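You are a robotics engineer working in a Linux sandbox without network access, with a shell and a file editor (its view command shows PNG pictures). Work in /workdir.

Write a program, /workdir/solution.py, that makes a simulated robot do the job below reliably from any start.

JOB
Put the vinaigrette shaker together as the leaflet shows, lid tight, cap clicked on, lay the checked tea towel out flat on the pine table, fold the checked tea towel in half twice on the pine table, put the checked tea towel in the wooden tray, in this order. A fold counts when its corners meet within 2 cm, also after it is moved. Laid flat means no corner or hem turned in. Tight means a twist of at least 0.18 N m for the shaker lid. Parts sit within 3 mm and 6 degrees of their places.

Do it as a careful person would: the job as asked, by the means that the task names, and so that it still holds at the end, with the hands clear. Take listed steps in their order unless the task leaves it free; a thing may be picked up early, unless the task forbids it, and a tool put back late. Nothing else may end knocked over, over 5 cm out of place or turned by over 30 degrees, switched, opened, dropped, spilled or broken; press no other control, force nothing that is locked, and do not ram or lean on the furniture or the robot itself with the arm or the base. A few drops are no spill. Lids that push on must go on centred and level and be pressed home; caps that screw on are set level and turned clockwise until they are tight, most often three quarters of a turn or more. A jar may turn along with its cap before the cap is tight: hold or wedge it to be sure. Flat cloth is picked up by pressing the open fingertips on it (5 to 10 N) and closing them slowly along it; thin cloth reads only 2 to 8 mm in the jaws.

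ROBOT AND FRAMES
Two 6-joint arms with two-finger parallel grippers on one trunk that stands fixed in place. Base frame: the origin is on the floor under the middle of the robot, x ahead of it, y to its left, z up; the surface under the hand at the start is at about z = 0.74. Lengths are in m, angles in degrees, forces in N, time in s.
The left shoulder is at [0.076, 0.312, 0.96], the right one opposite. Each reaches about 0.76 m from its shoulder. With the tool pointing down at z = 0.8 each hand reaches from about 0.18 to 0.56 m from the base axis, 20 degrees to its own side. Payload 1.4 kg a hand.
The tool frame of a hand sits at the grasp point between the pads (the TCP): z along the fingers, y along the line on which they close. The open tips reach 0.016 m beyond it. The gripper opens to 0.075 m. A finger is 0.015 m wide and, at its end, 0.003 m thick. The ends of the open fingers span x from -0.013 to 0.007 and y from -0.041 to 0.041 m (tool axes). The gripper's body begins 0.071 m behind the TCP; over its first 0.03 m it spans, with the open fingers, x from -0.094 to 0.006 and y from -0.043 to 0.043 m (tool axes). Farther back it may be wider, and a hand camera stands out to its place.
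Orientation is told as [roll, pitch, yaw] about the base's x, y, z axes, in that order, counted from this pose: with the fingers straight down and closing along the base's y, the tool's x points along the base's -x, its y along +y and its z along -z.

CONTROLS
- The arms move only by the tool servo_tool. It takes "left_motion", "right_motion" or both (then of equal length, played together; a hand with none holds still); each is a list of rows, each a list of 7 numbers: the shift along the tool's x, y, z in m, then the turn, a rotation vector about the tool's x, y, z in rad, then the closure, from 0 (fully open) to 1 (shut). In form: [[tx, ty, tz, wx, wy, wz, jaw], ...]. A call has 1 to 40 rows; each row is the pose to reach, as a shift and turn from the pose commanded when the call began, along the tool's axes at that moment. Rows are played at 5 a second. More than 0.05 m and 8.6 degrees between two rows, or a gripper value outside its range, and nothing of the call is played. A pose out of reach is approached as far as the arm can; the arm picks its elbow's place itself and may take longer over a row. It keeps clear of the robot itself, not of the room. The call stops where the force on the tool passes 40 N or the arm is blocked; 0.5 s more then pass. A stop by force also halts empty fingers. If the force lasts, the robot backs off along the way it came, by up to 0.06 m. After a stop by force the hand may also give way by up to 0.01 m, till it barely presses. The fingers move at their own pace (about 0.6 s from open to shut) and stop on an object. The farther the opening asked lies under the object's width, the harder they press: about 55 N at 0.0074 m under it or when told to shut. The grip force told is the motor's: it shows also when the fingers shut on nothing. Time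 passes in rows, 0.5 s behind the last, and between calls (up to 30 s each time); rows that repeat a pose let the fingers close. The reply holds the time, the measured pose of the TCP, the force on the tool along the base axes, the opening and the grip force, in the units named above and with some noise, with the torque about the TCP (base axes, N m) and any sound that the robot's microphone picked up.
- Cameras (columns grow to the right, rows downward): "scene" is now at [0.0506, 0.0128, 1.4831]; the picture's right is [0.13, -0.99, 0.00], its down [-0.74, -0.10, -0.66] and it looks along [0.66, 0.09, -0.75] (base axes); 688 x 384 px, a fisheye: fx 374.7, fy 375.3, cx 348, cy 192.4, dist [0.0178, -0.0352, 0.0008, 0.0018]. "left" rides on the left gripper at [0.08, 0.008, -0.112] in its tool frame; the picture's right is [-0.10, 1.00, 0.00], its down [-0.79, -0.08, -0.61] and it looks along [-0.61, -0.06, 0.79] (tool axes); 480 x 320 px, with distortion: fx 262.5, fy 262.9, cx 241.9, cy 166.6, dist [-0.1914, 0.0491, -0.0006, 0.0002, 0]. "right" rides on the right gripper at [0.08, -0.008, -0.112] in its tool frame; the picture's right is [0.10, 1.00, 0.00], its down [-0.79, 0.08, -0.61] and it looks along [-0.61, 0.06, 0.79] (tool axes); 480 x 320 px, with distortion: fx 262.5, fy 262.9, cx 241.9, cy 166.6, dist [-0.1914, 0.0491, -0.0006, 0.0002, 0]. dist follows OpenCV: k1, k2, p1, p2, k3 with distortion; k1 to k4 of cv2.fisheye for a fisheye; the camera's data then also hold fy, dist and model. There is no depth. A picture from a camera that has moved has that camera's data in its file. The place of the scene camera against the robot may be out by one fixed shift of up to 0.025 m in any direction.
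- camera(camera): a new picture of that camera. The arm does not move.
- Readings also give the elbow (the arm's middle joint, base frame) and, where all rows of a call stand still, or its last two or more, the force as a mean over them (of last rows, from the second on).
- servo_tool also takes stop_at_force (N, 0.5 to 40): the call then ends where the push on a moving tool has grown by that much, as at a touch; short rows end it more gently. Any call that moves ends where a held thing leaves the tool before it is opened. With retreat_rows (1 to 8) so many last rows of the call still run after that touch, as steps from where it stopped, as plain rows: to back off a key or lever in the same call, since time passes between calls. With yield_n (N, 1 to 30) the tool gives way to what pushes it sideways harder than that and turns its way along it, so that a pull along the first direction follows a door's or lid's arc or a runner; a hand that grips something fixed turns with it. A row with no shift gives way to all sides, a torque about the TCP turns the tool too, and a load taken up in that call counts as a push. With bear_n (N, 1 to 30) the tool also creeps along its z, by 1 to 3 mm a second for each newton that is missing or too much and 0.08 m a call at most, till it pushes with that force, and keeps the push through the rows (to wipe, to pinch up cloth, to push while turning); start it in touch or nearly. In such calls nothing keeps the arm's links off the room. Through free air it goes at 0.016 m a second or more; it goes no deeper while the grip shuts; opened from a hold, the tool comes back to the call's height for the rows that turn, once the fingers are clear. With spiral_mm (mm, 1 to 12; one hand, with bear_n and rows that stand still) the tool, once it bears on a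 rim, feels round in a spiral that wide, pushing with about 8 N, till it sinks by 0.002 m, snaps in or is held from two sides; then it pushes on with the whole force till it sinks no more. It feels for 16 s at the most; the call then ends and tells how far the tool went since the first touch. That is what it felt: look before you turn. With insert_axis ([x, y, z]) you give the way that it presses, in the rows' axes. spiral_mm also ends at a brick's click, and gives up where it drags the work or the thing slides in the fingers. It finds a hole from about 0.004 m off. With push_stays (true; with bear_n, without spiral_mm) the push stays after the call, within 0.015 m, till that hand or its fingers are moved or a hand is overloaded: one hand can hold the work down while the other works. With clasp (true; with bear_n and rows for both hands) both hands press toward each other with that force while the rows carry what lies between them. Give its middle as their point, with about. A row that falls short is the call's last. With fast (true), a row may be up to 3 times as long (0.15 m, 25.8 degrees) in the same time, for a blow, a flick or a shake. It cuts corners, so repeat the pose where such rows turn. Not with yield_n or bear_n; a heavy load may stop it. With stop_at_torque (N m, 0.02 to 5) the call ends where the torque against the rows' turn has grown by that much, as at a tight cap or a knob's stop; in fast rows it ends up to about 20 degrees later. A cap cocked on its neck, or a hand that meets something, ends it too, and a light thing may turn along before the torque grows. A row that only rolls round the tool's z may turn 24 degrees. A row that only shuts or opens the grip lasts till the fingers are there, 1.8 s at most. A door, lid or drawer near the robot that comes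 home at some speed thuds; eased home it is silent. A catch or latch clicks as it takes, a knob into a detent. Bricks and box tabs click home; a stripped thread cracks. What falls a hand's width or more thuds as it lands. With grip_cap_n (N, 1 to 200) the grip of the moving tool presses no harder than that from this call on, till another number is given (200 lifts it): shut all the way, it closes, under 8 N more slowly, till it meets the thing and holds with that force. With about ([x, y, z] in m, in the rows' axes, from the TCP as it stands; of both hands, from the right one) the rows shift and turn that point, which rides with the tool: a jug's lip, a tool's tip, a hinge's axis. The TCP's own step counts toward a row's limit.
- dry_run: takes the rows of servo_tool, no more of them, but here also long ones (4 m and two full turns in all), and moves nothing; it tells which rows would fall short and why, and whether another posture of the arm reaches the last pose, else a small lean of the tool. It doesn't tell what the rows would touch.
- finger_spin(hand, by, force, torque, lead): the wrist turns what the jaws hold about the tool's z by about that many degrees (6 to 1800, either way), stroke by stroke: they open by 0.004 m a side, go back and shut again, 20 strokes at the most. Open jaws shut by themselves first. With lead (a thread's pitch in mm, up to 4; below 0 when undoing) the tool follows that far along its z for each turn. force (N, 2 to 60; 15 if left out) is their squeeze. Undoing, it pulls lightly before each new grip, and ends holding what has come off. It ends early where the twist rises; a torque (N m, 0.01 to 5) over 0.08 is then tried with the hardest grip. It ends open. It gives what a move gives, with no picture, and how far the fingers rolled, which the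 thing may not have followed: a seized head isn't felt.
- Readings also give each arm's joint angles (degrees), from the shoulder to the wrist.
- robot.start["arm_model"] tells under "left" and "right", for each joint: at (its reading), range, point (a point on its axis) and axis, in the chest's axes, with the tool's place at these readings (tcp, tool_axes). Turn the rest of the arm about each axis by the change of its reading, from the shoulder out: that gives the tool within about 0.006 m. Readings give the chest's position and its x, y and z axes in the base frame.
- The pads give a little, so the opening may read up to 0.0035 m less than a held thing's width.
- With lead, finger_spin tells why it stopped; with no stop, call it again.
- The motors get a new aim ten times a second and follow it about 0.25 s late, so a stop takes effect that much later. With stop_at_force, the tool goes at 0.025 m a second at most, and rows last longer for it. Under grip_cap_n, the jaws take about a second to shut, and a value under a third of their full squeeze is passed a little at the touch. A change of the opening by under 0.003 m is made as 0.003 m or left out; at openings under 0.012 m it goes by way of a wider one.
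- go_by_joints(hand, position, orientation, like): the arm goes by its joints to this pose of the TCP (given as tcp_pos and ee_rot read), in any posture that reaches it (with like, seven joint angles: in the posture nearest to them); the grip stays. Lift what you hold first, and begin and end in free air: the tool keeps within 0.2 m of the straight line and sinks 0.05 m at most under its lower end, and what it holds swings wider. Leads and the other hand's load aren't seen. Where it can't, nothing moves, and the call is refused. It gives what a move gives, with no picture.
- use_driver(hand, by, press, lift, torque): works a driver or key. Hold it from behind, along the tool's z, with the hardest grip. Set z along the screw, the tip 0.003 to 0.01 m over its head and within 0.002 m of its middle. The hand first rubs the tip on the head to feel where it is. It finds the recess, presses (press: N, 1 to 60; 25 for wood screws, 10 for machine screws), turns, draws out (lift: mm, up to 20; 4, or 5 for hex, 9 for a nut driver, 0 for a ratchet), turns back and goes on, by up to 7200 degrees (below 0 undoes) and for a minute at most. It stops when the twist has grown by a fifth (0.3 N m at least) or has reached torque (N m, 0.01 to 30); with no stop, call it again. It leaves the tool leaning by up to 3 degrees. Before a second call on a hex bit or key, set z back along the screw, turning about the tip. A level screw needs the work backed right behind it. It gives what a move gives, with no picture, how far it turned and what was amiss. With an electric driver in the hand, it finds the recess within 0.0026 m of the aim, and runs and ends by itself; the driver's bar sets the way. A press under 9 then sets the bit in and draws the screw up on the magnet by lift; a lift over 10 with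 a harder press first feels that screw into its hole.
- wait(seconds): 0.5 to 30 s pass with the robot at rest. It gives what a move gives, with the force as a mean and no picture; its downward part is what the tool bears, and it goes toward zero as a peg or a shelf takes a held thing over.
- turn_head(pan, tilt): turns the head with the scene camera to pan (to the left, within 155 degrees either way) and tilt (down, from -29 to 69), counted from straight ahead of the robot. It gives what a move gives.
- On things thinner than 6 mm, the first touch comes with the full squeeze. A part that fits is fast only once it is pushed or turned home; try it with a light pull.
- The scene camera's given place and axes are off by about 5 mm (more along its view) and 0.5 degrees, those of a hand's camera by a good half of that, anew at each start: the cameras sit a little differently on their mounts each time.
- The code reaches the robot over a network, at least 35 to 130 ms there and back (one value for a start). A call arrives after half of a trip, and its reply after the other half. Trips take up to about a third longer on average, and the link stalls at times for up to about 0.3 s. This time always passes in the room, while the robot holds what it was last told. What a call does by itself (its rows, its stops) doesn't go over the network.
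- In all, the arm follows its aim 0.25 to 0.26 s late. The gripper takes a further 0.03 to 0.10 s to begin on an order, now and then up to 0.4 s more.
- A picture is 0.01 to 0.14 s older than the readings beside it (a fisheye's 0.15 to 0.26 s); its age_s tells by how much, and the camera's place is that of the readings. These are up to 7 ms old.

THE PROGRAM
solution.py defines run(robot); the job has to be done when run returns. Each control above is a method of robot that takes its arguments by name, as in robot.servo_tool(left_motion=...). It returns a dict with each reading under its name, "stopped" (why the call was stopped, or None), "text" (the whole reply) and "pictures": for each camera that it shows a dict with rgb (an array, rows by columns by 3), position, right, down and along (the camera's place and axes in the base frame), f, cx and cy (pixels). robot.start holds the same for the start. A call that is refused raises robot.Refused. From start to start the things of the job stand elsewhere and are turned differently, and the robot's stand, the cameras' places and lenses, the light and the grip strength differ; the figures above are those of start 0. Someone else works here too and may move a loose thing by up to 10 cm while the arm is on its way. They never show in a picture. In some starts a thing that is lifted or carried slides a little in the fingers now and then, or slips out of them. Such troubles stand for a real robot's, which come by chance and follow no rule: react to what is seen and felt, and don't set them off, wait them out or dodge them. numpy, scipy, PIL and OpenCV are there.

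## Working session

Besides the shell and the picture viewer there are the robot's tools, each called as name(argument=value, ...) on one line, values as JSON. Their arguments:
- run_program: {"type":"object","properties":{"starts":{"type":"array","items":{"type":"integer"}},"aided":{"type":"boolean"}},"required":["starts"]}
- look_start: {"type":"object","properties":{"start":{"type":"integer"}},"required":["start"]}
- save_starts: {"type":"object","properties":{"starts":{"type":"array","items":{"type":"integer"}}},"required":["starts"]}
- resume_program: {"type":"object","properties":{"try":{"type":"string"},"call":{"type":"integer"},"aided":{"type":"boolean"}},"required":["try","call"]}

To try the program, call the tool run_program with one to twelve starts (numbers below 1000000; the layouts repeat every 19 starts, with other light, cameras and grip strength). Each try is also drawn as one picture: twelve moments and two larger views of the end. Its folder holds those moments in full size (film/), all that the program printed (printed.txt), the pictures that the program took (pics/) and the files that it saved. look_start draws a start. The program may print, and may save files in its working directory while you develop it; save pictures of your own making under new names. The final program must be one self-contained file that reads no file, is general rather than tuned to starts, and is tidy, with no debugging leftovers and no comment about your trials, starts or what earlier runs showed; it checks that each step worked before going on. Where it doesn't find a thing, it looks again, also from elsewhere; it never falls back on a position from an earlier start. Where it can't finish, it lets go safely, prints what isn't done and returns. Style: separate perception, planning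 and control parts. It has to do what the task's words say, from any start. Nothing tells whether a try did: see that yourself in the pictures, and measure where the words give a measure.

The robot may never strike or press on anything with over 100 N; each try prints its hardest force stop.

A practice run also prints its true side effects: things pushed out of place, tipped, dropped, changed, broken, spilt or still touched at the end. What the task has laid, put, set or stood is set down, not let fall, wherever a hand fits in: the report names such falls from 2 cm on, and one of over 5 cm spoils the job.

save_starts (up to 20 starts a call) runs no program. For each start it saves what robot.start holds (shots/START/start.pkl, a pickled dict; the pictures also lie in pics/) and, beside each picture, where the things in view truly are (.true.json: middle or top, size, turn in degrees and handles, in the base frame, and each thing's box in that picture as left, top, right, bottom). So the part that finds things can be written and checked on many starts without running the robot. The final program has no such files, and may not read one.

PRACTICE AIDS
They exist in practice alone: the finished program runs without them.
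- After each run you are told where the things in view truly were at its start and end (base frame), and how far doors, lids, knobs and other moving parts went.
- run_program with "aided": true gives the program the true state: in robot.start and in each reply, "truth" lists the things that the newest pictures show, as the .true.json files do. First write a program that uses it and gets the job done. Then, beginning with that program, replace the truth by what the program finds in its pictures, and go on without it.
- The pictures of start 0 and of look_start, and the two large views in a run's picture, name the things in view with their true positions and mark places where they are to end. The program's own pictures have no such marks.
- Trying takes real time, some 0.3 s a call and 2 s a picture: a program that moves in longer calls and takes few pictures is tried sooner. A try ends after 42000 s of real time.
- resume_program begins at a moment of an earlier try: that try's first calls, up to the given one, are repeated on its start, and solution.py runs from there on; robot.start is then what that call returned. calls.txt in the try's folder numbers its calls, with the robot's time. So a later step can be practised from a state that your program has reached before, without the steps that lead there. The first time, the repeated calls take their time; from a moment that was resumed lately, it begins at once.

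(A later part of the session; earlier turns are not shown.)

```bash
cd /workdir/dev && python3 - <<'E'
from env import *
L=load_log('137_start210',False)
for c in L['calls'][783:786]:
    print(type(c), [type(x) for x in c] if isinstance(c,(tuple,list)) else c.keys())
c=L['calls'][784]; r=c[-1] if isinstance(c,(tuple,list)) else c
print({k:v for k,v in r.items() if k.startswith('left')})
c=L['calls'][785]; print(np.round(c[1]['left_motion'],3)[::3]); print({k:v for k,v in c[-1].items() if k.startswith('left') or k=='text'})
E
sed -n 1,40p fake.py
```

```text
<class 'tuple'> [<class 'str'>, <class 'dict'>, <class 'dict'>]
<class 'tuple'> [<class 'str'>, <class 'dict'>, <class 'dict'>]
<class 'tuple'> [<class 'str'>, <class 'dict'>, <class 'dict'>]
{'left_tcp_pos': [0.3816, 0.1677, 0.767], 'left_ee_rot': [-5.4, -1.3, -90.0], 'left_force': [0.6, -1.5, -1.0], 'left_mean force': [1.42, -0.98, -0.97], 'left_torque': [-0.06, -0.02, -0.03], 'left_opening': 0.075, 'left_grip_force': 0.0, 'left_joint angles': [27.1, 39.2, 0.0, 103.2, 41.9, 86.4, -63.1], 'left_elbow': [0.2259, 0.2149, 1.165], "left joints allow a turn about the tool's z of": [50.0, -190.0]}
[[ 0.017  0.007  0.003 -0.015  0.003 -0.072  0.   ]
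 [ 0.062  0.015 -0.003 -0.045  0.015 -0.272  0.   ]
 [ 0.121  0.015 -0.012 -0.086  0.031 -0.541  0.   ]
 [ 0.192  0.    -0.023 -0.14   0.049 -0.889  0.   ]
 [ 0.26  -0.034 -0.035 -0.201  0.067 -1.277  0.   ]
 [ 0.311 -0.079 -0.043 -0.261  0.081 -1.645  0.   ]
 [ 0.341 -0.121 -0.048 -0.312  0.09  -1.944  0.   ]
 [ 0.356 -0.154 -0.05  -0.349  0.095 -2.166  0.   ]
 [ 0.362 -0.173 -0.051 -0.37   0.098 -2.288  0.   ]]
{'text': "time: 1618.1\nleft_tcp_pos: [0.2107, 0.5297, 0.8336]\nleft_ee_rot: [13.0, -8.1, 40.1]\nleft_force: [2.1, 0.4, -1.6]\nleft_mean force: [2.21, 1.33, -0.15]\nleft_torque: [-0.09, 0.01, -0.05]\nleft_opening: 0.075\nleft_grip_force: 0.0\nleft_joint angles: [-48.3, 10.7, 0.0, 128.5, 30.9, 101.8, -8.2]\nleft_elbow: [0.1061, 0.3509, 1.2188]\nright_tcp_pos: [0.5323, -0.4318, 0.9379]\nright_ee_rot: [-38.2, -71.8, 58.7]\nright_force: [-1.3, 2.0, 0.0]\nright_mean force: [-1.96, 1.04, 0.62]\nright_torque: [0.08, 0.07, 0.03]\nright_opening: 0.0745\nright_grip_force: 0.1\nright_joint angles: [-27.9, 19.4, 0.0, 124.6, -33.6, 44.9, -26.2]\nright_elbow: [0.1551, -0.3498, 1.209]\nleft joints allow a turn about the tool's z of: [110.0, -130.0]\nchest position: [0.0, 0.0, 0.9599]\nchest axes: [[1.0, 0.0, 0.0], [0.0, 1.0, 0.0], [0.0, 0.0, 1.0]]\nhead pan, tilt: [-0.1, 58.1]\nheard: thud, thud, thud", 'left_tcp_pos': [0.2107, 0.5297, 0.8336], 'left_ee_rot': [13.0, -8.1, 40.1], 'left_force': [2.1, 0.4, -1.6], 'left_mean force': [2.21, 1.33, -0.15], 'left_torque': [-0.09, 0.01, -0.05], 'left_opening': 0.075, 'left_grip_force': 0.0, 'left_joint angles': [-48.3, 10.7, 0.0, 128.5, 30.9, 101.8, -8.2], 'left_elbow': [0.1061, 0.3509, 1.2188], "left joints allow a turn about the tool's z of": [110.0, -130.0]}
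"""A kinematic stand-in that replays one scene picture, to catch plain errors in motion code."""
from env import *
class FakeRig(Rig):
    def __init__(s,run,cp='cal'):
        s.L=load_log(run); st=unplain(pickle.loads(s.L['states'][cp][1])); s.arms,s.scene_error,s.extra=st; s.left,s.right=s.arms; s.sounds=[]; s.time=0; s.rows=0; sol_dev.RIG[0]=s; s.views=[]; s.room=None; s.worst=1
    def _servo(s,arms,motions,options):
        s.rows+=len(next(iter(motions.values())))
        for a in arms: a.q=a.goal.copy(); a.opening=max(a.gap,0.004); a.force=-a.load*1.2
        return False
    def play(s,tracks,**o):
        if s.room:
            for a,steps in tracks.items():
                for st in steps:
                    P=a.chain.true_pose(st.q,a.errors); c=s.room.distance(P.to_base(gripper_points(st.gap)))
                    if c<0.005: print('  close',a.name,P.p,round(c,3)); break
        return Rig.play(s,tracks,**o)
    def look(s,arm=None): return s.view
def body_gap(arm,q): return body_gaps(arm.chain.balls(q)).min()
def guard_play(s,tracks,**o):
    n=len(next(iter(tracks.values()))); g=[arm_gap(s.arms,{a:a.chain.true_pose(tracks[a][k].q,a.errors) for a in tracks}) for k in range(n)]; b=[body_gap(a,st.q) for a in tracks for st in tracks[a]]
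    if min(g)<0.028 or min(b)<0.003: print('  guard',round(min(g),3),np.argmin(g),n,round(min(b),3),[tracks[a][-1] and a.chain.forward(tracks[a][-1].q).p for a in tracks])
    return _play(s,tracks,**o)
_play=FakeRig.play; FakeRig.play=guard_play
```

```bash
cd /workdir/dev; wc -l src/*; cat src/60_towel.py
```

```text
   224 src/10_geometry.py
   257 src/20_view.py
   104 src/22_calibration.py
    77 src/23_layout.py
   406 src/24_parts.py
   282 src/26_cloth.py
   350 src/30_planning.py
   338 src/32_cloth_planning.py
   290 src/40_control.py
    56 src/50_job.py
   383 src/52_shaker.py
   494 src/60_towel.py
   261 src/62_folds.py
    95 src/64_stow.py
    57 src/70_run.py
  3674 total


def fingertips(arm):
    return arm.pose.to_base(TIPS)


class ClothHandler:
    """Pinches, carries and lets go of cloth. `phase` tells where the corner that ends on top lies among the checks."""

    EMPTY = 0.0003

    def __init__(self, rig, layout, parts, phase=None):
        self.rig, self.layout, self.phase = rig, layout, phase
        self.room = Room(layout, parts, heap=False)
        self.grips, self.yaw = {}, 0.0

    def survey(self):
        return Cloth(self.rig.look(), self.layout)

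    def measure(self, yaw):
        """The towel as a Sheet whose axis has about this bearing."""
        sheet = Sheet(self.survey(), yaw)
        self.yaw = sheet.yaw
        return sheet

    def judge(self, fault, complaint):
        """A fault of over 1 has the towel laid out anew; when time runs short, only a gross one does."""
        if fault > (1 if self.rig.has_time(400) else 3):
            raise Untidy(complaint)
        if fault > 1:
            print(f"It may be that {complaint}.")

    def checked(self, yaw, size, complaint):
        """The towel as a Sheet, if its outline has this size and so shows that the layers lie on one another."""
        sheet = self.measure(yaw)
        trace("checked", round(self.rig.time), terse(mm(sheet.extents().T), mm(sheet.raggedness()), round(sheet.yaw)), fold_truth(sheet.yaw, size is HALVED), level=0)  #DBG
        self.judge(max(abs(sheet.extents() - size).max() / 0.011, sheet.raggedness() / 0.024), complaint)
        return sheet

    def check_corners(self, sheet, complaint, hidden=()):
        """Looks at the quartered sheet's corners from close by. Those of the lower layers may be known from before they were `hidden`."""
        right, corner = self.rig.right, sheet.corner(-1, -1).tip
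        self.rig.travel(right, plan_look(right, corner, sheet.yaw + 45, self.room), hold=3, gap=WIDEST)
        cloth = self.glance(right, corner)
        self.rig.travel(right, parking(right), pace=0.04)
        step = cloth.step(corner, sheet.yaw)
        corners = np.array([*step, cloth.own_corner(step.mean(0), sheet.yaw, self.phase), *hidden])
        trace("corners", terse(mm((corners - C()[LAYERS[0]])[:, :2] @ rotation(UP * sheet.yaw)[:2, :2]), mm(norm(corners[:, None] - corners).max())), level=0); keep("corners", corner, sheet.yaw, self.phase, hidden)  #DBG
        self.judge(norm(corners[:, None] - corners).max() / 0.02, complaint)

    def persist(self, work, sheet, size):
        """Does a work on a sheet of this size, and begins it again after a trouble that has left the sheet as it was."""
        self.yaw = sheet.yaw
        for last in (False, False, True):
            mark(f"{type(self).__name__}{ncall()}", self)  #DBG
            try:
                return work(sheet)
            except SETBACKS as trouble:
                report(trouble)
                self.free_hands()
                if last or isinstance(trouble, Untidy):
                    raise Untidy(str(trouble)) from trouble
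            sheet = self.checked(self.yaw, size, "the towel has been disturbed")

    def glance(self, arm, point):
        return Cloth(self.rig.look(arm), self.layout, patch(point))

    def hover(self, poses):
        """Brings the open hands over {arm: Pose}, to where their cameras have a good view."""
        self.rig.follow({arm: [overhead(arm, pose.shifted(vec(0, 0.06 * arm.side, 0))), hovering(arm, pose)]
                         for arm, pose in poses.items()}, hold=3, gap=WIDEST, grip_cap_n=200)

    def press(self, poses, force):
        """Sets the fingertips down at {arm: Pose}. Returns how far over these they came to rest."""
        pushes, low = dict.fromkeys(poses, 0.0), {arm: pose.raised(0.004) for arm, pose in poses.items()}
        self.rig.straight(low, pace=0.006, free=False)
        for _ in range(7):
            light = [arm for arm in poses if arm.force[2] < force - 2]
            if not light:
                break
            for arm in light:
                pushes[arm] += min(force - arm.force[2], 4 if arm.force[2] < 3 else 7)
            self.rig.follow({arm: [low[arm]] for arm in light}, least=2, push={arm: -UP * pushes[arm] for arm in light}, free=False)
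        trace("pressed", [(mm(a.pose.p - p.p), round(a.force[2], 1)) for a, p in poses.items()])  #DBG
        return {arm: arm.pose.p[2] - pose.p[2] for arm, pose in poses.items()}

    def press_on(self, poses, gap, force, within=0.0025):
        """The same for open hands that hover, and are first brought to within so much of their places."""
        high = {arm: pose.raised(0.02) for arm, pose in poses.items()}
        self.rig.straight(high, pace=0.015, gap=gap)
        self.rig.settle(high, within=within, tries=4)
        return self.press(poses, force)

    def level(self, arms, gap):
        """Tips the pressing hands till both fingers of each bear."""
        bounds, last = {arm: [-math.inf, math.inf] for arm in arms}, dict.fromkeys(arms, 0)
        log = {arm: [] for arm in arms}  #DBG
        for _ in range(9):
            goals = {}
            for arm in arms:
                axes, roll = arm.pose.R, math.degrees(arm.pose.R[2, 1])
                lever = (arm.torque - np.cross(axes @ TIPS, arm.force)) @ unit(np.cross(axes[:, 1], UP)) / max(arm.force[2], 3)
                log[arm].append(mm(lever))  #DBG
                if abs(lever) > 0.22 * gap:
                    way, bounds[arm][int(lever < 0)] = np.sign(lever), roll
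                    step = np.clip((bounds[arm][int(lever > 0)] - roll) * way / 2, 0.2, 0.8 * min(2 * abs(lever) / gap, 1) ** 2 + 0.1)
                    goals[arm], last[arm] = rolled(arm.target, way * (step + 0.3 * (way != last[arm]))), way
            if not goals:
                break
            self.rig.nudge(goals)
        trace("level", list(log.values()))  #DBG

    def work_jaws(self, goals, gap, rows):
        """Opens or shuts the fingers on cloth while the hands go to {arm: Pose}.

        Cloth that gives in the jaws ends a call as if it had been dropped, so the call is taken up again.
        """
        push, before = {arm: arm.load for arm in goals}, {arm: (arm.goal, arm.course, arm.load) for arm in goals}
        for _ in range(4):
            with contextlib.suppress(Dropped):
                return self.rig.follow({arm: [pose] for arm, pose in goals.items()}, gap=gap, push=push, least=rows, hold=3, free=False)
            for arm in goals:
                arm.gap, (arm.goal, arm.course, arm.load), rows = arm.opening, before[arm], 2
            with contextlib.suppress(Dropped):
                self.rig.play({arm: [Step(arm.goal, arm.gap, arm.load)] for arm in goals}, free=False)

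    def pinch(self, inwards, sags, advance=0.0):
        """Shuts the pressing fingers along the cloth and lifts them clear.

        {arm: bearing} leads into the cloth; the hands may advance that way as they shut.
        """
        self.work_jaws({arm: arm.target.shifted(heading(inward) * advance) for arm, inward in inwards.items()}, 0, rows=3)
        with contextlib.suppress(Dropped):
            self.rig.straight({arm: arm.pose.raised(0.006) for arm in inwards}, pace=0.01)
        self.grips.update({arm: Grip(station_of(arm), inward, sags[arm]) for arm, inward in inwards.items()})
        trace("pinched", [(a.name, a.opening, round(yaw_of(a.pose)), round(angle_between(a.pose.R[:, 2], -UP)), towel_held(a)) for a in inwards])  #DBG
        self.check_grips()

    def approach(self, poses):
        """Hovers over {arm: Pose}. A hand that holds the towel leans out of the way."""
        if None in poses.values():
            raise Trouble("the towel's edge is out of reach")
        for holder, (arm, pose) in itertools.product(self.grips, poses.items()):
            self.rig.straight({holder: giving_way(self.rig.arms, holder, arm, [pose, hovering(arm, pose)])}, pace=0.012)
        self.hover(poses)

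    def press_ridges(self, sheet, ridges, gap):
        """Sets the open fingers down for {arm: Ridge}, after a close look at each place. Returns what `pinch` takes."""
        inwards = {arm: sheet.yaw + ridge.inward for arm, ridge in ridges.items()}
        points = {arm: sheet.at(*ridge.spot) + heading(inwards[arm]) * ridge.inset for arm, ridge in ridges.items()}
        poses = {arm: plan_ridge(arm, points[arm], inwards[arm], self.room, gap, ridge.pitch, ridge.leeway)
                 for arm, ridge in ridges.items()}
        self.approach(poses)
        for arm, ridge in ridges.items():
            cloth, inward = self.glance(arm, points[arm]), heading(inwards[arm])
            seen = sheet.seen_again(ridge.spot, cloth)
            edge = sheet.at(*ridge.spot) if seen is None else seen
            beyond = cloth.edge_offset(edge, heading(inwards[arm] + 90), -inward, (-0.02, 0.02), 0.018 if seen is None else 0.03)
            trace("ridge", arm.name, None if seen is None else mm(seen - sheet.at(*ridge.spot)), beyond and mm(beyond))  #DBG
            if seen is None and beyond is None:
                raise Trouble("the towel is not where it was")
            point = edge + inward * (ridge.inset - (beyond or 0))
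            poses[arm] = poses[arm].shifted(point - points[arm])
            if awkwardness(arm, poses[arm], self.room, gap, sink=PRESS_DEPTH) == math.inf:
                poses[arm] = plan_ridge(arm, point, inwards[arm], self.room, gap, ridge.pitch, ridge.leeway)
                self.approach({arm: poses[arm]})
        sags = self.press_on(poses, gap, 10, 0.0015)
        self.level(poses, gap)
        return inwards, sags

    def smooth_out(self, goals, gap):
        """Opens the pressing fingers while the hands go to {arm: Pose}, which flattens the ridges that they had pinched up."""
        self.work_jaws(goals, gap, rows=8)
        self.rig.relax(*goals)
        self.release(*goals, gap=gap)

    def pat(self, corners, puller=None):
        """Turns {arm: Corner} down. The fingers stay off the cloth on their way, as they would drag it along.

        A `puller` then draws its corner outward while the other hand keeps pressing.
        """
        strokes = {arm: stroke for arm, corner in corners.items() if (stroke := plan_stroke(self.rig.arms, arm, corner, self.room, 0.008))}
        if not strokes:
            return
        self.rig.follow({arm: [overhead(arm, stroke[0], 0.86), stroke[0].raised(0.025)] for arm, stroke in strokes.items()}, gap=0.008)
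        sags = self.press({arm: stroke[0] for arm, stroke in strokes.items()}, 5)
        self.rig.follow({arm: [pose.raised(max(sags[arm], -0.002)) for pose in stroke[1:-1]] for arm, stroke in strokes.items()}, pace=0.008)
        self.press({arm: stroke[-1] for arm, stroke in strokes.items()}, 7)
        if puller and len(strokes) > 1:
            routes = {arm: [arm.target.shifted(-0.02 * corners[arm].inward * (arm is puller))] for arm in strokes}
            if puller.margin(routes[puller][0]) > 1:
                self.rig.follow(routes, pace=0.004, push={arm: arm.load for arm in strokes}, free=False)
                trace("pulled", [(mm(a.pose.p - a.target.p), a.force) for a in strokes])  #DBG
                self.rig.relax(*strokes)
        self.rig.straight({arm: overhead(arm, arm.target, arm.target.p[2] + 0.02) for arm in strokes}, pace=0.012, hold=0)
        self.rig.straight({arm: overhead(arm, stroke[0], 0.86) for arm, stroke in strokes.items()}, hold=0)
        trace("patted", [arm.name for arm in strokes])  #DBG

    def check_grips(self):
        for arm in self.grips:
            if arm.opening < self.EMPTY:
                raise Dropped(f"the {arm.name} hand has no hold on the towel")

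    def carry(self, ways, pace=0.025, **options):
        """Takes the fingertips together along {arm: [Station]}, and goes on if the cloth only gave in the jaws."""
        routes = plan_carry(self.rig.arms, ways)
        trace("carry", round(min(arm_gap(self.rig.arms, dict(zip(routes, ps))) for ps in zip(*routes.values())), 3), [(max(round(angle_between(p.R[:, 2], -UP)) for p in r), round(angle_between(r[-1].R[:, 2], -UP)), round(yaw_of(r[-1])), round(1000 * norm(r[-1].to_base(TIPS) - ways[a][-1].point))) for a, r in routes.items()])  #DBG
        for _ in range(3):
            with contextlib.suppress(Dropped):
                self.rig.follow(routes, pace=pace, **options)
                break
            self.check_grips()
            reached = np.argmin(sum(norm(np.array([pose.p for pose in route]) - arm.pose.p) for arm, route in routes.items()))
            routes = {arm: route[reached:] for arm, route in routes.items()}
        self.check_grips()

    def release(self, *arms, gap=0.045):
        """Opens the fingers and takes them up over everything."""
        for arm in arms:
            self.grips.pop(arm, None)
        self.work_jaws({arm: arm.target for arm in arms}, gap, rows=5)
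        self.rig.straight({arm: overhead(arm, arm.target, arm.target.p[2] + 0.05) for arm in arms}, pace=0.012, hold=0)
        self.rig.straight({arm: overhead(arm, arm.target.shifted(vec(0, 0.04 * arm.side, 0))) for arm in arms}, hold=0)

    def put_down(self, *arms):
        """Lowers what the hands hold onto whatever lies under them and lets go."""
        heights = ndimage.maximum_filter(self.layout.heights * ~self.layout.leaflet, 19)
        stations = {arm: station_of(arm) for arm in arms}
        for station in stations.values():
            station.point[2] = TABLE + 0.018 + self.layout.at(station.point[None], heights)[0]
        self.rig.follow(plan_carry(self.rig.arms, {arm: [station] for arm, station in stations.items()}), pace=0.02)
        self.release(*arms)

    def free_hands(self):
        """Sets the towel down in the middle of the bare pine, if it is held aloft, and parks the hands."""
        self.grips = {arm: grip for arm, grip in self.grips.items() if arm.opening >= self.EMPTY}
        with contextlib.suppress(Trouble):
            if idle := [arm for arm in self.rig.arms if arm not in self.grips]:
                self.release(*idle)
                park(self.rig, *idle)
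            if any(fingertips(arm)[2] > TABLE + 0.025 for arm in self.grips):
                self.carry(plan_setting_down(self.layout, {arm: station_of(arm) for arm in self.grips}))
                self.put_down(*self.grips)
        with contextlib.suppress(Trouble):
            if self.grips:
                self.release(*self.grips)
        self.grips.clear()
        withdraw(self.rig)


class Spreader(ClothHandler):
    """Opens the towel out and lays it flat, with a long hem toward the robot.

    `side` tells in which direction the hands go as they lay cloth down, or which long hem is meant.
    """

    AWAY, BACK = 1, -1
    INSET, PULL, TRAILING = 0.02, 3, 45
    HELD_INSET, GATHERED = 0.032, 0.046

    def __init__(self, rig, layout, parts):
        super().__init__(rig, layout, parts)
        self.place = plan_spread(layout)
        self.depths = 0.17, self.place.centre[0] + room_beyond(layout, self.place)

    @staticmethod
    def gap_for(corner, misses=0):
        return (0.042 if corner.sound else 0.052) + 0.01 * misses

    def corner_pose(self, arm, corner, facing, misses=0):
        """The pose astride a corner, as near to its tip as the hand can get; or None."""
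        poses = (plan_pinch(self.rig.arms, arm, corner.tip + corner.inward * (self.INSET + 0.008 * misses + deeper),
                            astride(corner, facing), self.room, self.gap_for(corner, misses)) for deeper in (0, 0.012, 0.025))
        return next(filter(None, poses), None)

    def take_corners(self, corners, facing, misses=0):
        """Pinches {arm: Corner}, after a close look at each. A hand that misses tries again, farther in."""
        poses = {arm: self.corner_pose(arm, corner, facing, misses) for arm, corner in corners.items()}
        if None in poses.values():
            raise Trouble("a corner of the towel is out of reach")
        self.hover(poses)
        for arm, corner in corners.items():
            cloth = self.glance(arm, corner.tip)
            seen = cloth.corner_near(corner, 0.025) or cloth.corner_toward(-corner.inward, corner.tip, 0.07)
            trace("corner", arm.name, round(corner.angle), corner.sound, seen and (round(seen.angle), mm(seen.tip - corner.tip), near_truth(seen.tip)))  #DBG
            if seen is None:
                raise Trouble("the towel is not where it was")
            corners = {**corners, arm: replace(corner, tip=seen.tip, inward=seen.inward if seen.angle < 110 else corner.inward)}
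            poses[arm] = self.corner_pose(arm, corners[arm], facing, misses) or poses[arm]
        gap = max(self.gap_for(corner, misses) for corner in corners.values())
        sags = self.press_on(poses, gap, 10 + misses)
        self.level([arm for arm in corners if corners[arm].sound or misses], gap)
        try:
            self.pinch({arm: bearing(corner.inward) for arm, corner in corners.items()}, sags)
        except Dropped:
            if misses == 2:
                raise
            missed = {arm: corner for arm, corner in corners.items() if arm.opening < self.EMPTY}
            self.release(*missed)
            self.take_corners(missed, facing, misses + 1)

    def span(self):
        return norm(fingertips(self.rig.left) - fingertips(self.rig.right))

    def station(self, arm, along, height, span, trailing):
        """A hand's station over the towel's place. Its corner points at the other's, and `trailing` degrees away from the robot."""
        station = self.grips[arm].station(self.place.at(along, arm.side * span / 2, TABLE + height), self.place.yaw - arm.side * (90 - trailing))
        return Station(vec(np.clip(station.point[0], *self.depths), station.point[1:]), np.clip(station.yaw, -95, 95), UPRIGHT)

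    def pull(self, force):
        return {arm: heading(self.place.yaw + 90 * arm.side) * force for arm in self.rig.arms}

    def abreast(self, stations, span, trailing, pull=0, **options):
        """Takes both hands, `span` apart, through (along, height) stations."""
        self.carry({arm: [self.station(arm, *station, span, trailing) for station in stations] for arm in self.rig.arms},
                   push=self.pull(pull), **options)

    def stretch(self, station, trailing):
        """Lifts the towel and moves the hands apart till it holds them back. Returns its length between them."""
        span = self.span() - 0.015
        self.carry({arm: [replace(station_of(arm), point=at_height(fingertips(arm), max(fingertips(arm)[2], TABLE + 0.12)))]
                    for arm in self.rig.arms}, hold=0)
        for wanted in np.arange(span, 0.68, 0.02):
            self.abreast([station], wanted, trailing, free=wanted == span)
            tension = -np.mean([arm.force @ way for arm, way in self.pull(1).items()])
            if tension > self.PULL and wanted > span:
                trace("stretched", span, wanted, self.span(), tension, towel_truth(self.rig.look() and None))  #DBG
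                return self.span() - 0.001 * (tension - self.PULL)
        raise Dropped("the towel does not come taut between the hands")

    def trail(self):
        """Hangs the towel from the right hand and trails it over the table. Returns its lowest corner.

        If it hangs shorter than its diagonal, the way is scaled down to suit.
        """
        right, y, scale = self.rig.right, min(self.place.centre[1] + 0.17, 0.07), 1
        start = station_of(right)
        self.carry({right: [replace(start, point=at_height(start.point, 0.9) + vec(0.2 * (0.4 - start.point[0]), 0, 0))]}, hold=0)
        for last in (False, False, True):
            way = [Station(vec(0.4, y - aside * scale, TABLE + height * scale), yaw, UPRIGHT)
                   for aside, height, yaw in ((0.06, 0.38, 20), (0, 0.63, 30), (0.1, 0.57, 0), (0.3, 0.43, -40), (0.52, 0.26, -70))]
            self.carry({right: way[:2]}, hold=6)
            self.carry({right: way[2:]})
            tip = self.survey().corner_toward(heading(90))
            trace("trailed", scale, tip and (tip.tip, round(tip.angle), near_truth(tip.tip), mm(norm(tip.tip - way[-1].point))))  #DBG
            if tip is None:
                raise Dropped("the towel does not trail on the table")
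            if (last or tip.angle < 115) and self.corner_pose(self.rig.left, tip, False):
                return tip
            scale = np.clip(norm(tip.tip - way[-1].point) / 0.47, 0.55, 1)
        raise Trouble("the towel's lowest corner is out of reach")

    def show(self, side):
        """Lays out the towel, which hangs doubled between the hands, so that the corner of one half shows."""
        way = [(side * along - 0.008, height) for along, height in ((-0.165, 0.35), (-0.02, 0.225), (0.06, 0.16), (0.133, 0.08))]
        self.abreast(way, self.stretch(way[0], 0) - 0.004, 0, 1)
        cloth = self.survey()
        trace("shown", side, [(round(c.angle), c.sound, mm(norm(c.tip - fingertips(self.rig.right))), near_truth(c.tip, 0.03)) for c in cloth.corners if c.tip[0] * side < 0.4 * side])  #DBG
        return cloth

    def open_out(self, cloth):
        """From any heap: hangs the towel by a corner and takes the lowest one too, so that a third one shows.

        If the two are opposite corners, one hand changes over to the third and the towel is laid out.
        """
        (left, right), upper = self.rig.arms, 0
        first = next((corner for corner in first_corners(cloth) if self.corner_pose(right, corner, False)), None)
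        if first is None:
            raise Trouble("the towel is out of reach")
        self.take_corners({right: first}, False if first.sound else None)
        self.take_corners({left: self.trail()}, False)
        for side in (self.AWAY, self.BACK):
            cloth, held = self.show(side), {arm: fingertips(arm) for arm in self.rig.arms}
            if self.span() < 0.5:
                break
            upper = upper_half(cloth, *held.values()) if side == self.AWAY else -upper
            if third := third_corner(cloth, held, upper):
                self.put_down(third[0])
                self.take_corners(dict([third]), side == self.BACK)
                return self.lay_out(-side, 0.024)
        self.put_down(left, right)

    def hem(self, cloth, side, blunt=False):
        """The corners, by hand, at the ends of a long hem; None unless both are sound, or may be `blunt`."""
        ways = {arm: heading(self.place.yaw + arm.side * (90 - 45 * side)) for arm in self.rig.arms}
        corners = {arm: cloth.corner_toward(way) for arm, way in ways.items()}
        if not all(corner and (corner.sound or blunt) for corner in corners.values()) or len(cloth.top.points) < (75 if blunt else 35):
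            return None
        corners = {arm: corner if corner.sound else replace(corner, inward=-ways[arm]) for arm, corner in corners.items()}
        length = norm(np.subtract(*(cloth.top.spot(corner.tip) for corner in corners.values())))
        across = corners[self.rig.left].tip - corners[self.rig.right].tip
        trace("hem", side, blunt, mm(length), mm(norm(across)), round(bearing(across)), [(round(c.angle), near_truth(c.tip)) for c in corners.values()])  #DBG
        return corners if (10.5 if blunt else 11.8) * CHECK < length < 13.2 * CHECK and abs(bearing(across) - 90) < 30 else None

    def lay_out(self, side, doubt=0.018):
        """Hangs the towel from the held corners and lays it out.

        The hands part as they open, so that no finger pushes slack into a hem. Beside the board they stay in the air.
        """
        arms, trailing, drop = self.rig.arms, -self.TRAILING * side, self.place.size[0] - self.HELD_INSET
        first = -side * self.place.size[0] / 2 - 0.012 * (side == self.BACK)
        run_in = max(side * (self.place.centre[0] + first - self.depths[side == self.BACK]), 0)
        *way, end = [(first + side * (drop + ahead), height) for ahead, height in laying(drop, run_in, doubt)]
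        span = self.stretch((way[0][0] + 0.06 * side, way[0][1]), trailing)
        self.abreast(way[:1], span, trailing, self.PULL, hold=5)
        spy("hang")  #DBG
        ends = {arm: self.station(arm, *end, span, trailing) for arm in arms}
        parting = {arm: heading(self.place.yaw + arm.side * (90 + trailing))
                   * np.clip(self.layout.tray.distance(ends[arm].point) - 0.035, 0, self.GATHERED / 2) for arm in arms}
        pressing = [arm for arm in arms if self.layout.board.distance(ends[arm].point) > 0.05]
        for arm in arms:
            ends[arm].point[2] += 0 if arm in pressing else BOARD_HEIGHT + 0.002
            ends[arm] = plan_landing(arms, arm, ends[arm], parting[arm], self.room)
        self.carry({arm: [replace(self.station(arm, *station, span, trailing), lean=ends[arm].lean) for station in way[1:]] + [ends[arm]]
                    for arm in arms}, 0.016, push=self.pull(self.PULL))
        spy("landed")  #DBG
        if pressing:
            self.press({arm: arm.target.raised(-end[1]) for arm in pressing}, 7)
        self.smooth_out({arm: arm.target.shifted(parting[arm]) for arm in arms}, self.GATHERED)

    def lay_again(self, cloth, side):
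        """Takes a long hem, by choice the one on this side, and lays the towel out anew. Returns which, or 0 if none shows."""
        for blunt, each in itertools.product((False, True), (side, -side)):
            if corners := self.hem(cloth, each, blunt):
                self.take_corners(corners, each == self.AWAY)
                trace("pass", each, "blunt" if blunt else "astride", self.TRAILING)  #DBG
                self.lay_out(each)
                return each
        return 0

    def smooth(self, sheet):
        """Turns the corners down and draws each diagonal taut."""
        for far, near in itertools.permutations(self.rig.arms):
            self.pat({near: sheet.corner(self.BACK, near.side), far: sheet.corner(self.AWAY, far.side)}, far)

    def draw_into_place(self, sheet):
        """Presses on the sheet near the hem that is to lead, clear of the board, and slides it."""
        side, poses, shifts = np.sign(self.place.centre[0] - sheet.at(0, 0)[0]), {}, {}
        for arm in self.rig.arms:
            spots = [(side * (sheet.size[0] / 2 - 0.03), arm.side * aside) for aside in (0.21, 0.18, 0.15, 0.12)]
            spot = next((spot for spot in spots if self.layout.board.distance(np.array([sheet.at(*spot), self.place.at(*spot)])).min() > 0.025), spots[-1])
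            point = sheet.at(*spot)
            poses[arm], shifts[arm] = plan_pinch(self.rig.arms, arm, point, any_yaw(arm, point), self.room, 0.008), self.place.at(*spot) - point
        if None in poses.values():
            raise Trouble("the towel's edge is out of reach")
        aside = np.clip(np.mean([shift[1] for shift in shifts.values()]), -0.02, 0)
        self.rig.follow({arm: [overhead(arm, pose, 0.86), pose.raised(0.025)] for arm, pose in poses.items()}, gap=0.008)
        self.press(poses, 6)
        self.rig.straight({arm: leant_into_reach(arm, goal, 2, goal.to_base(TIPS)) or arm.target for arm, shift in shifts.items()
                           for goal in [arm.target.shifted(vec(side * max(side * shift[0], 0), aside, 0))]},
                          pace=0.006, push={arm: arm.load for arm in poses}, free=False)
        self.rig.relax(*poses)
        self.release(*poses, gap=0.008)

    def full_sheet(self, cloth):
        """The towel as a Sheet if it lies open at its full size with a long hem toward the robot, or else None."""
        if len(cloth.top.points) < 60:
            return None
        sheet = Sheet(cloth, self.place.yaw)
        trace("flat?", len(sheet.weave.points), mm(sheet.size), mm(sheet.sides()), mm(sheet.raggedness()), [int(c.sound) for c in cloth.corners], round(sheet.yaw), mm(sheet.at(-sheet.size[0] / 2, 0)[0]), *sides())  #DBG
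        full = (sheet.size > (0.345, 0.485)).all() and sheet.size[0] < 0.39 and (sheet.sides() > (0.335, 0.475)).all()
        return sheet if full and abs(sheet.yaw) < 16 and sheet.raggedness() < 0.04 else None

    def in_place(self, sheet):
        return -0.013 < sheet.at(0, 0)[0] - self.place.centre[0] < 0.022 and abs(sheet.yaw) < 10

    def spread(self, anew):
        """Lays the towel out till it lies flat, and returns it as a Sheet. If `anew`, it is laid even if it lies flat already."""
        side, passes, touches = self.BACK, 0, [None] * 3 * anew
        while True:
            cloth = self.survey()
            trace("laid", 0, towel_truth()); mark(f"laid{ncall()}", self)  #DBG
            sheet = self.full_sheet(cloth)
            if sheet and self.in_place(sheet) and touches[-1:] == [self.smooth] and sheet.raggedness() < 0.014:
                return sheet
            if not self.rig.has_time(-100 if sheet else 0):
                raise GaveUp("the towel does not come to lie flat")
            touch = sheet and (self.smooth if self.in_place(sheet) else self.draw_into_place)
            try:
                if touch and touches[-1:] != [touch] and len(touches) < 3:
                    touches.append(touch)
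                    touch(sheet)
                else:
                    touches = []
                    if passes < 3 and (side := self.lay_again(cloth, -side)):
                        passes += 1
                    else:
                        side, passes = self.BACK, 0
                        self.open_out(cloth)
                park(self.rig)
            except SETBACKS as trouble:
                report(trouble)
                side, passes = -side, passes + 1
                self.free_hands()
```

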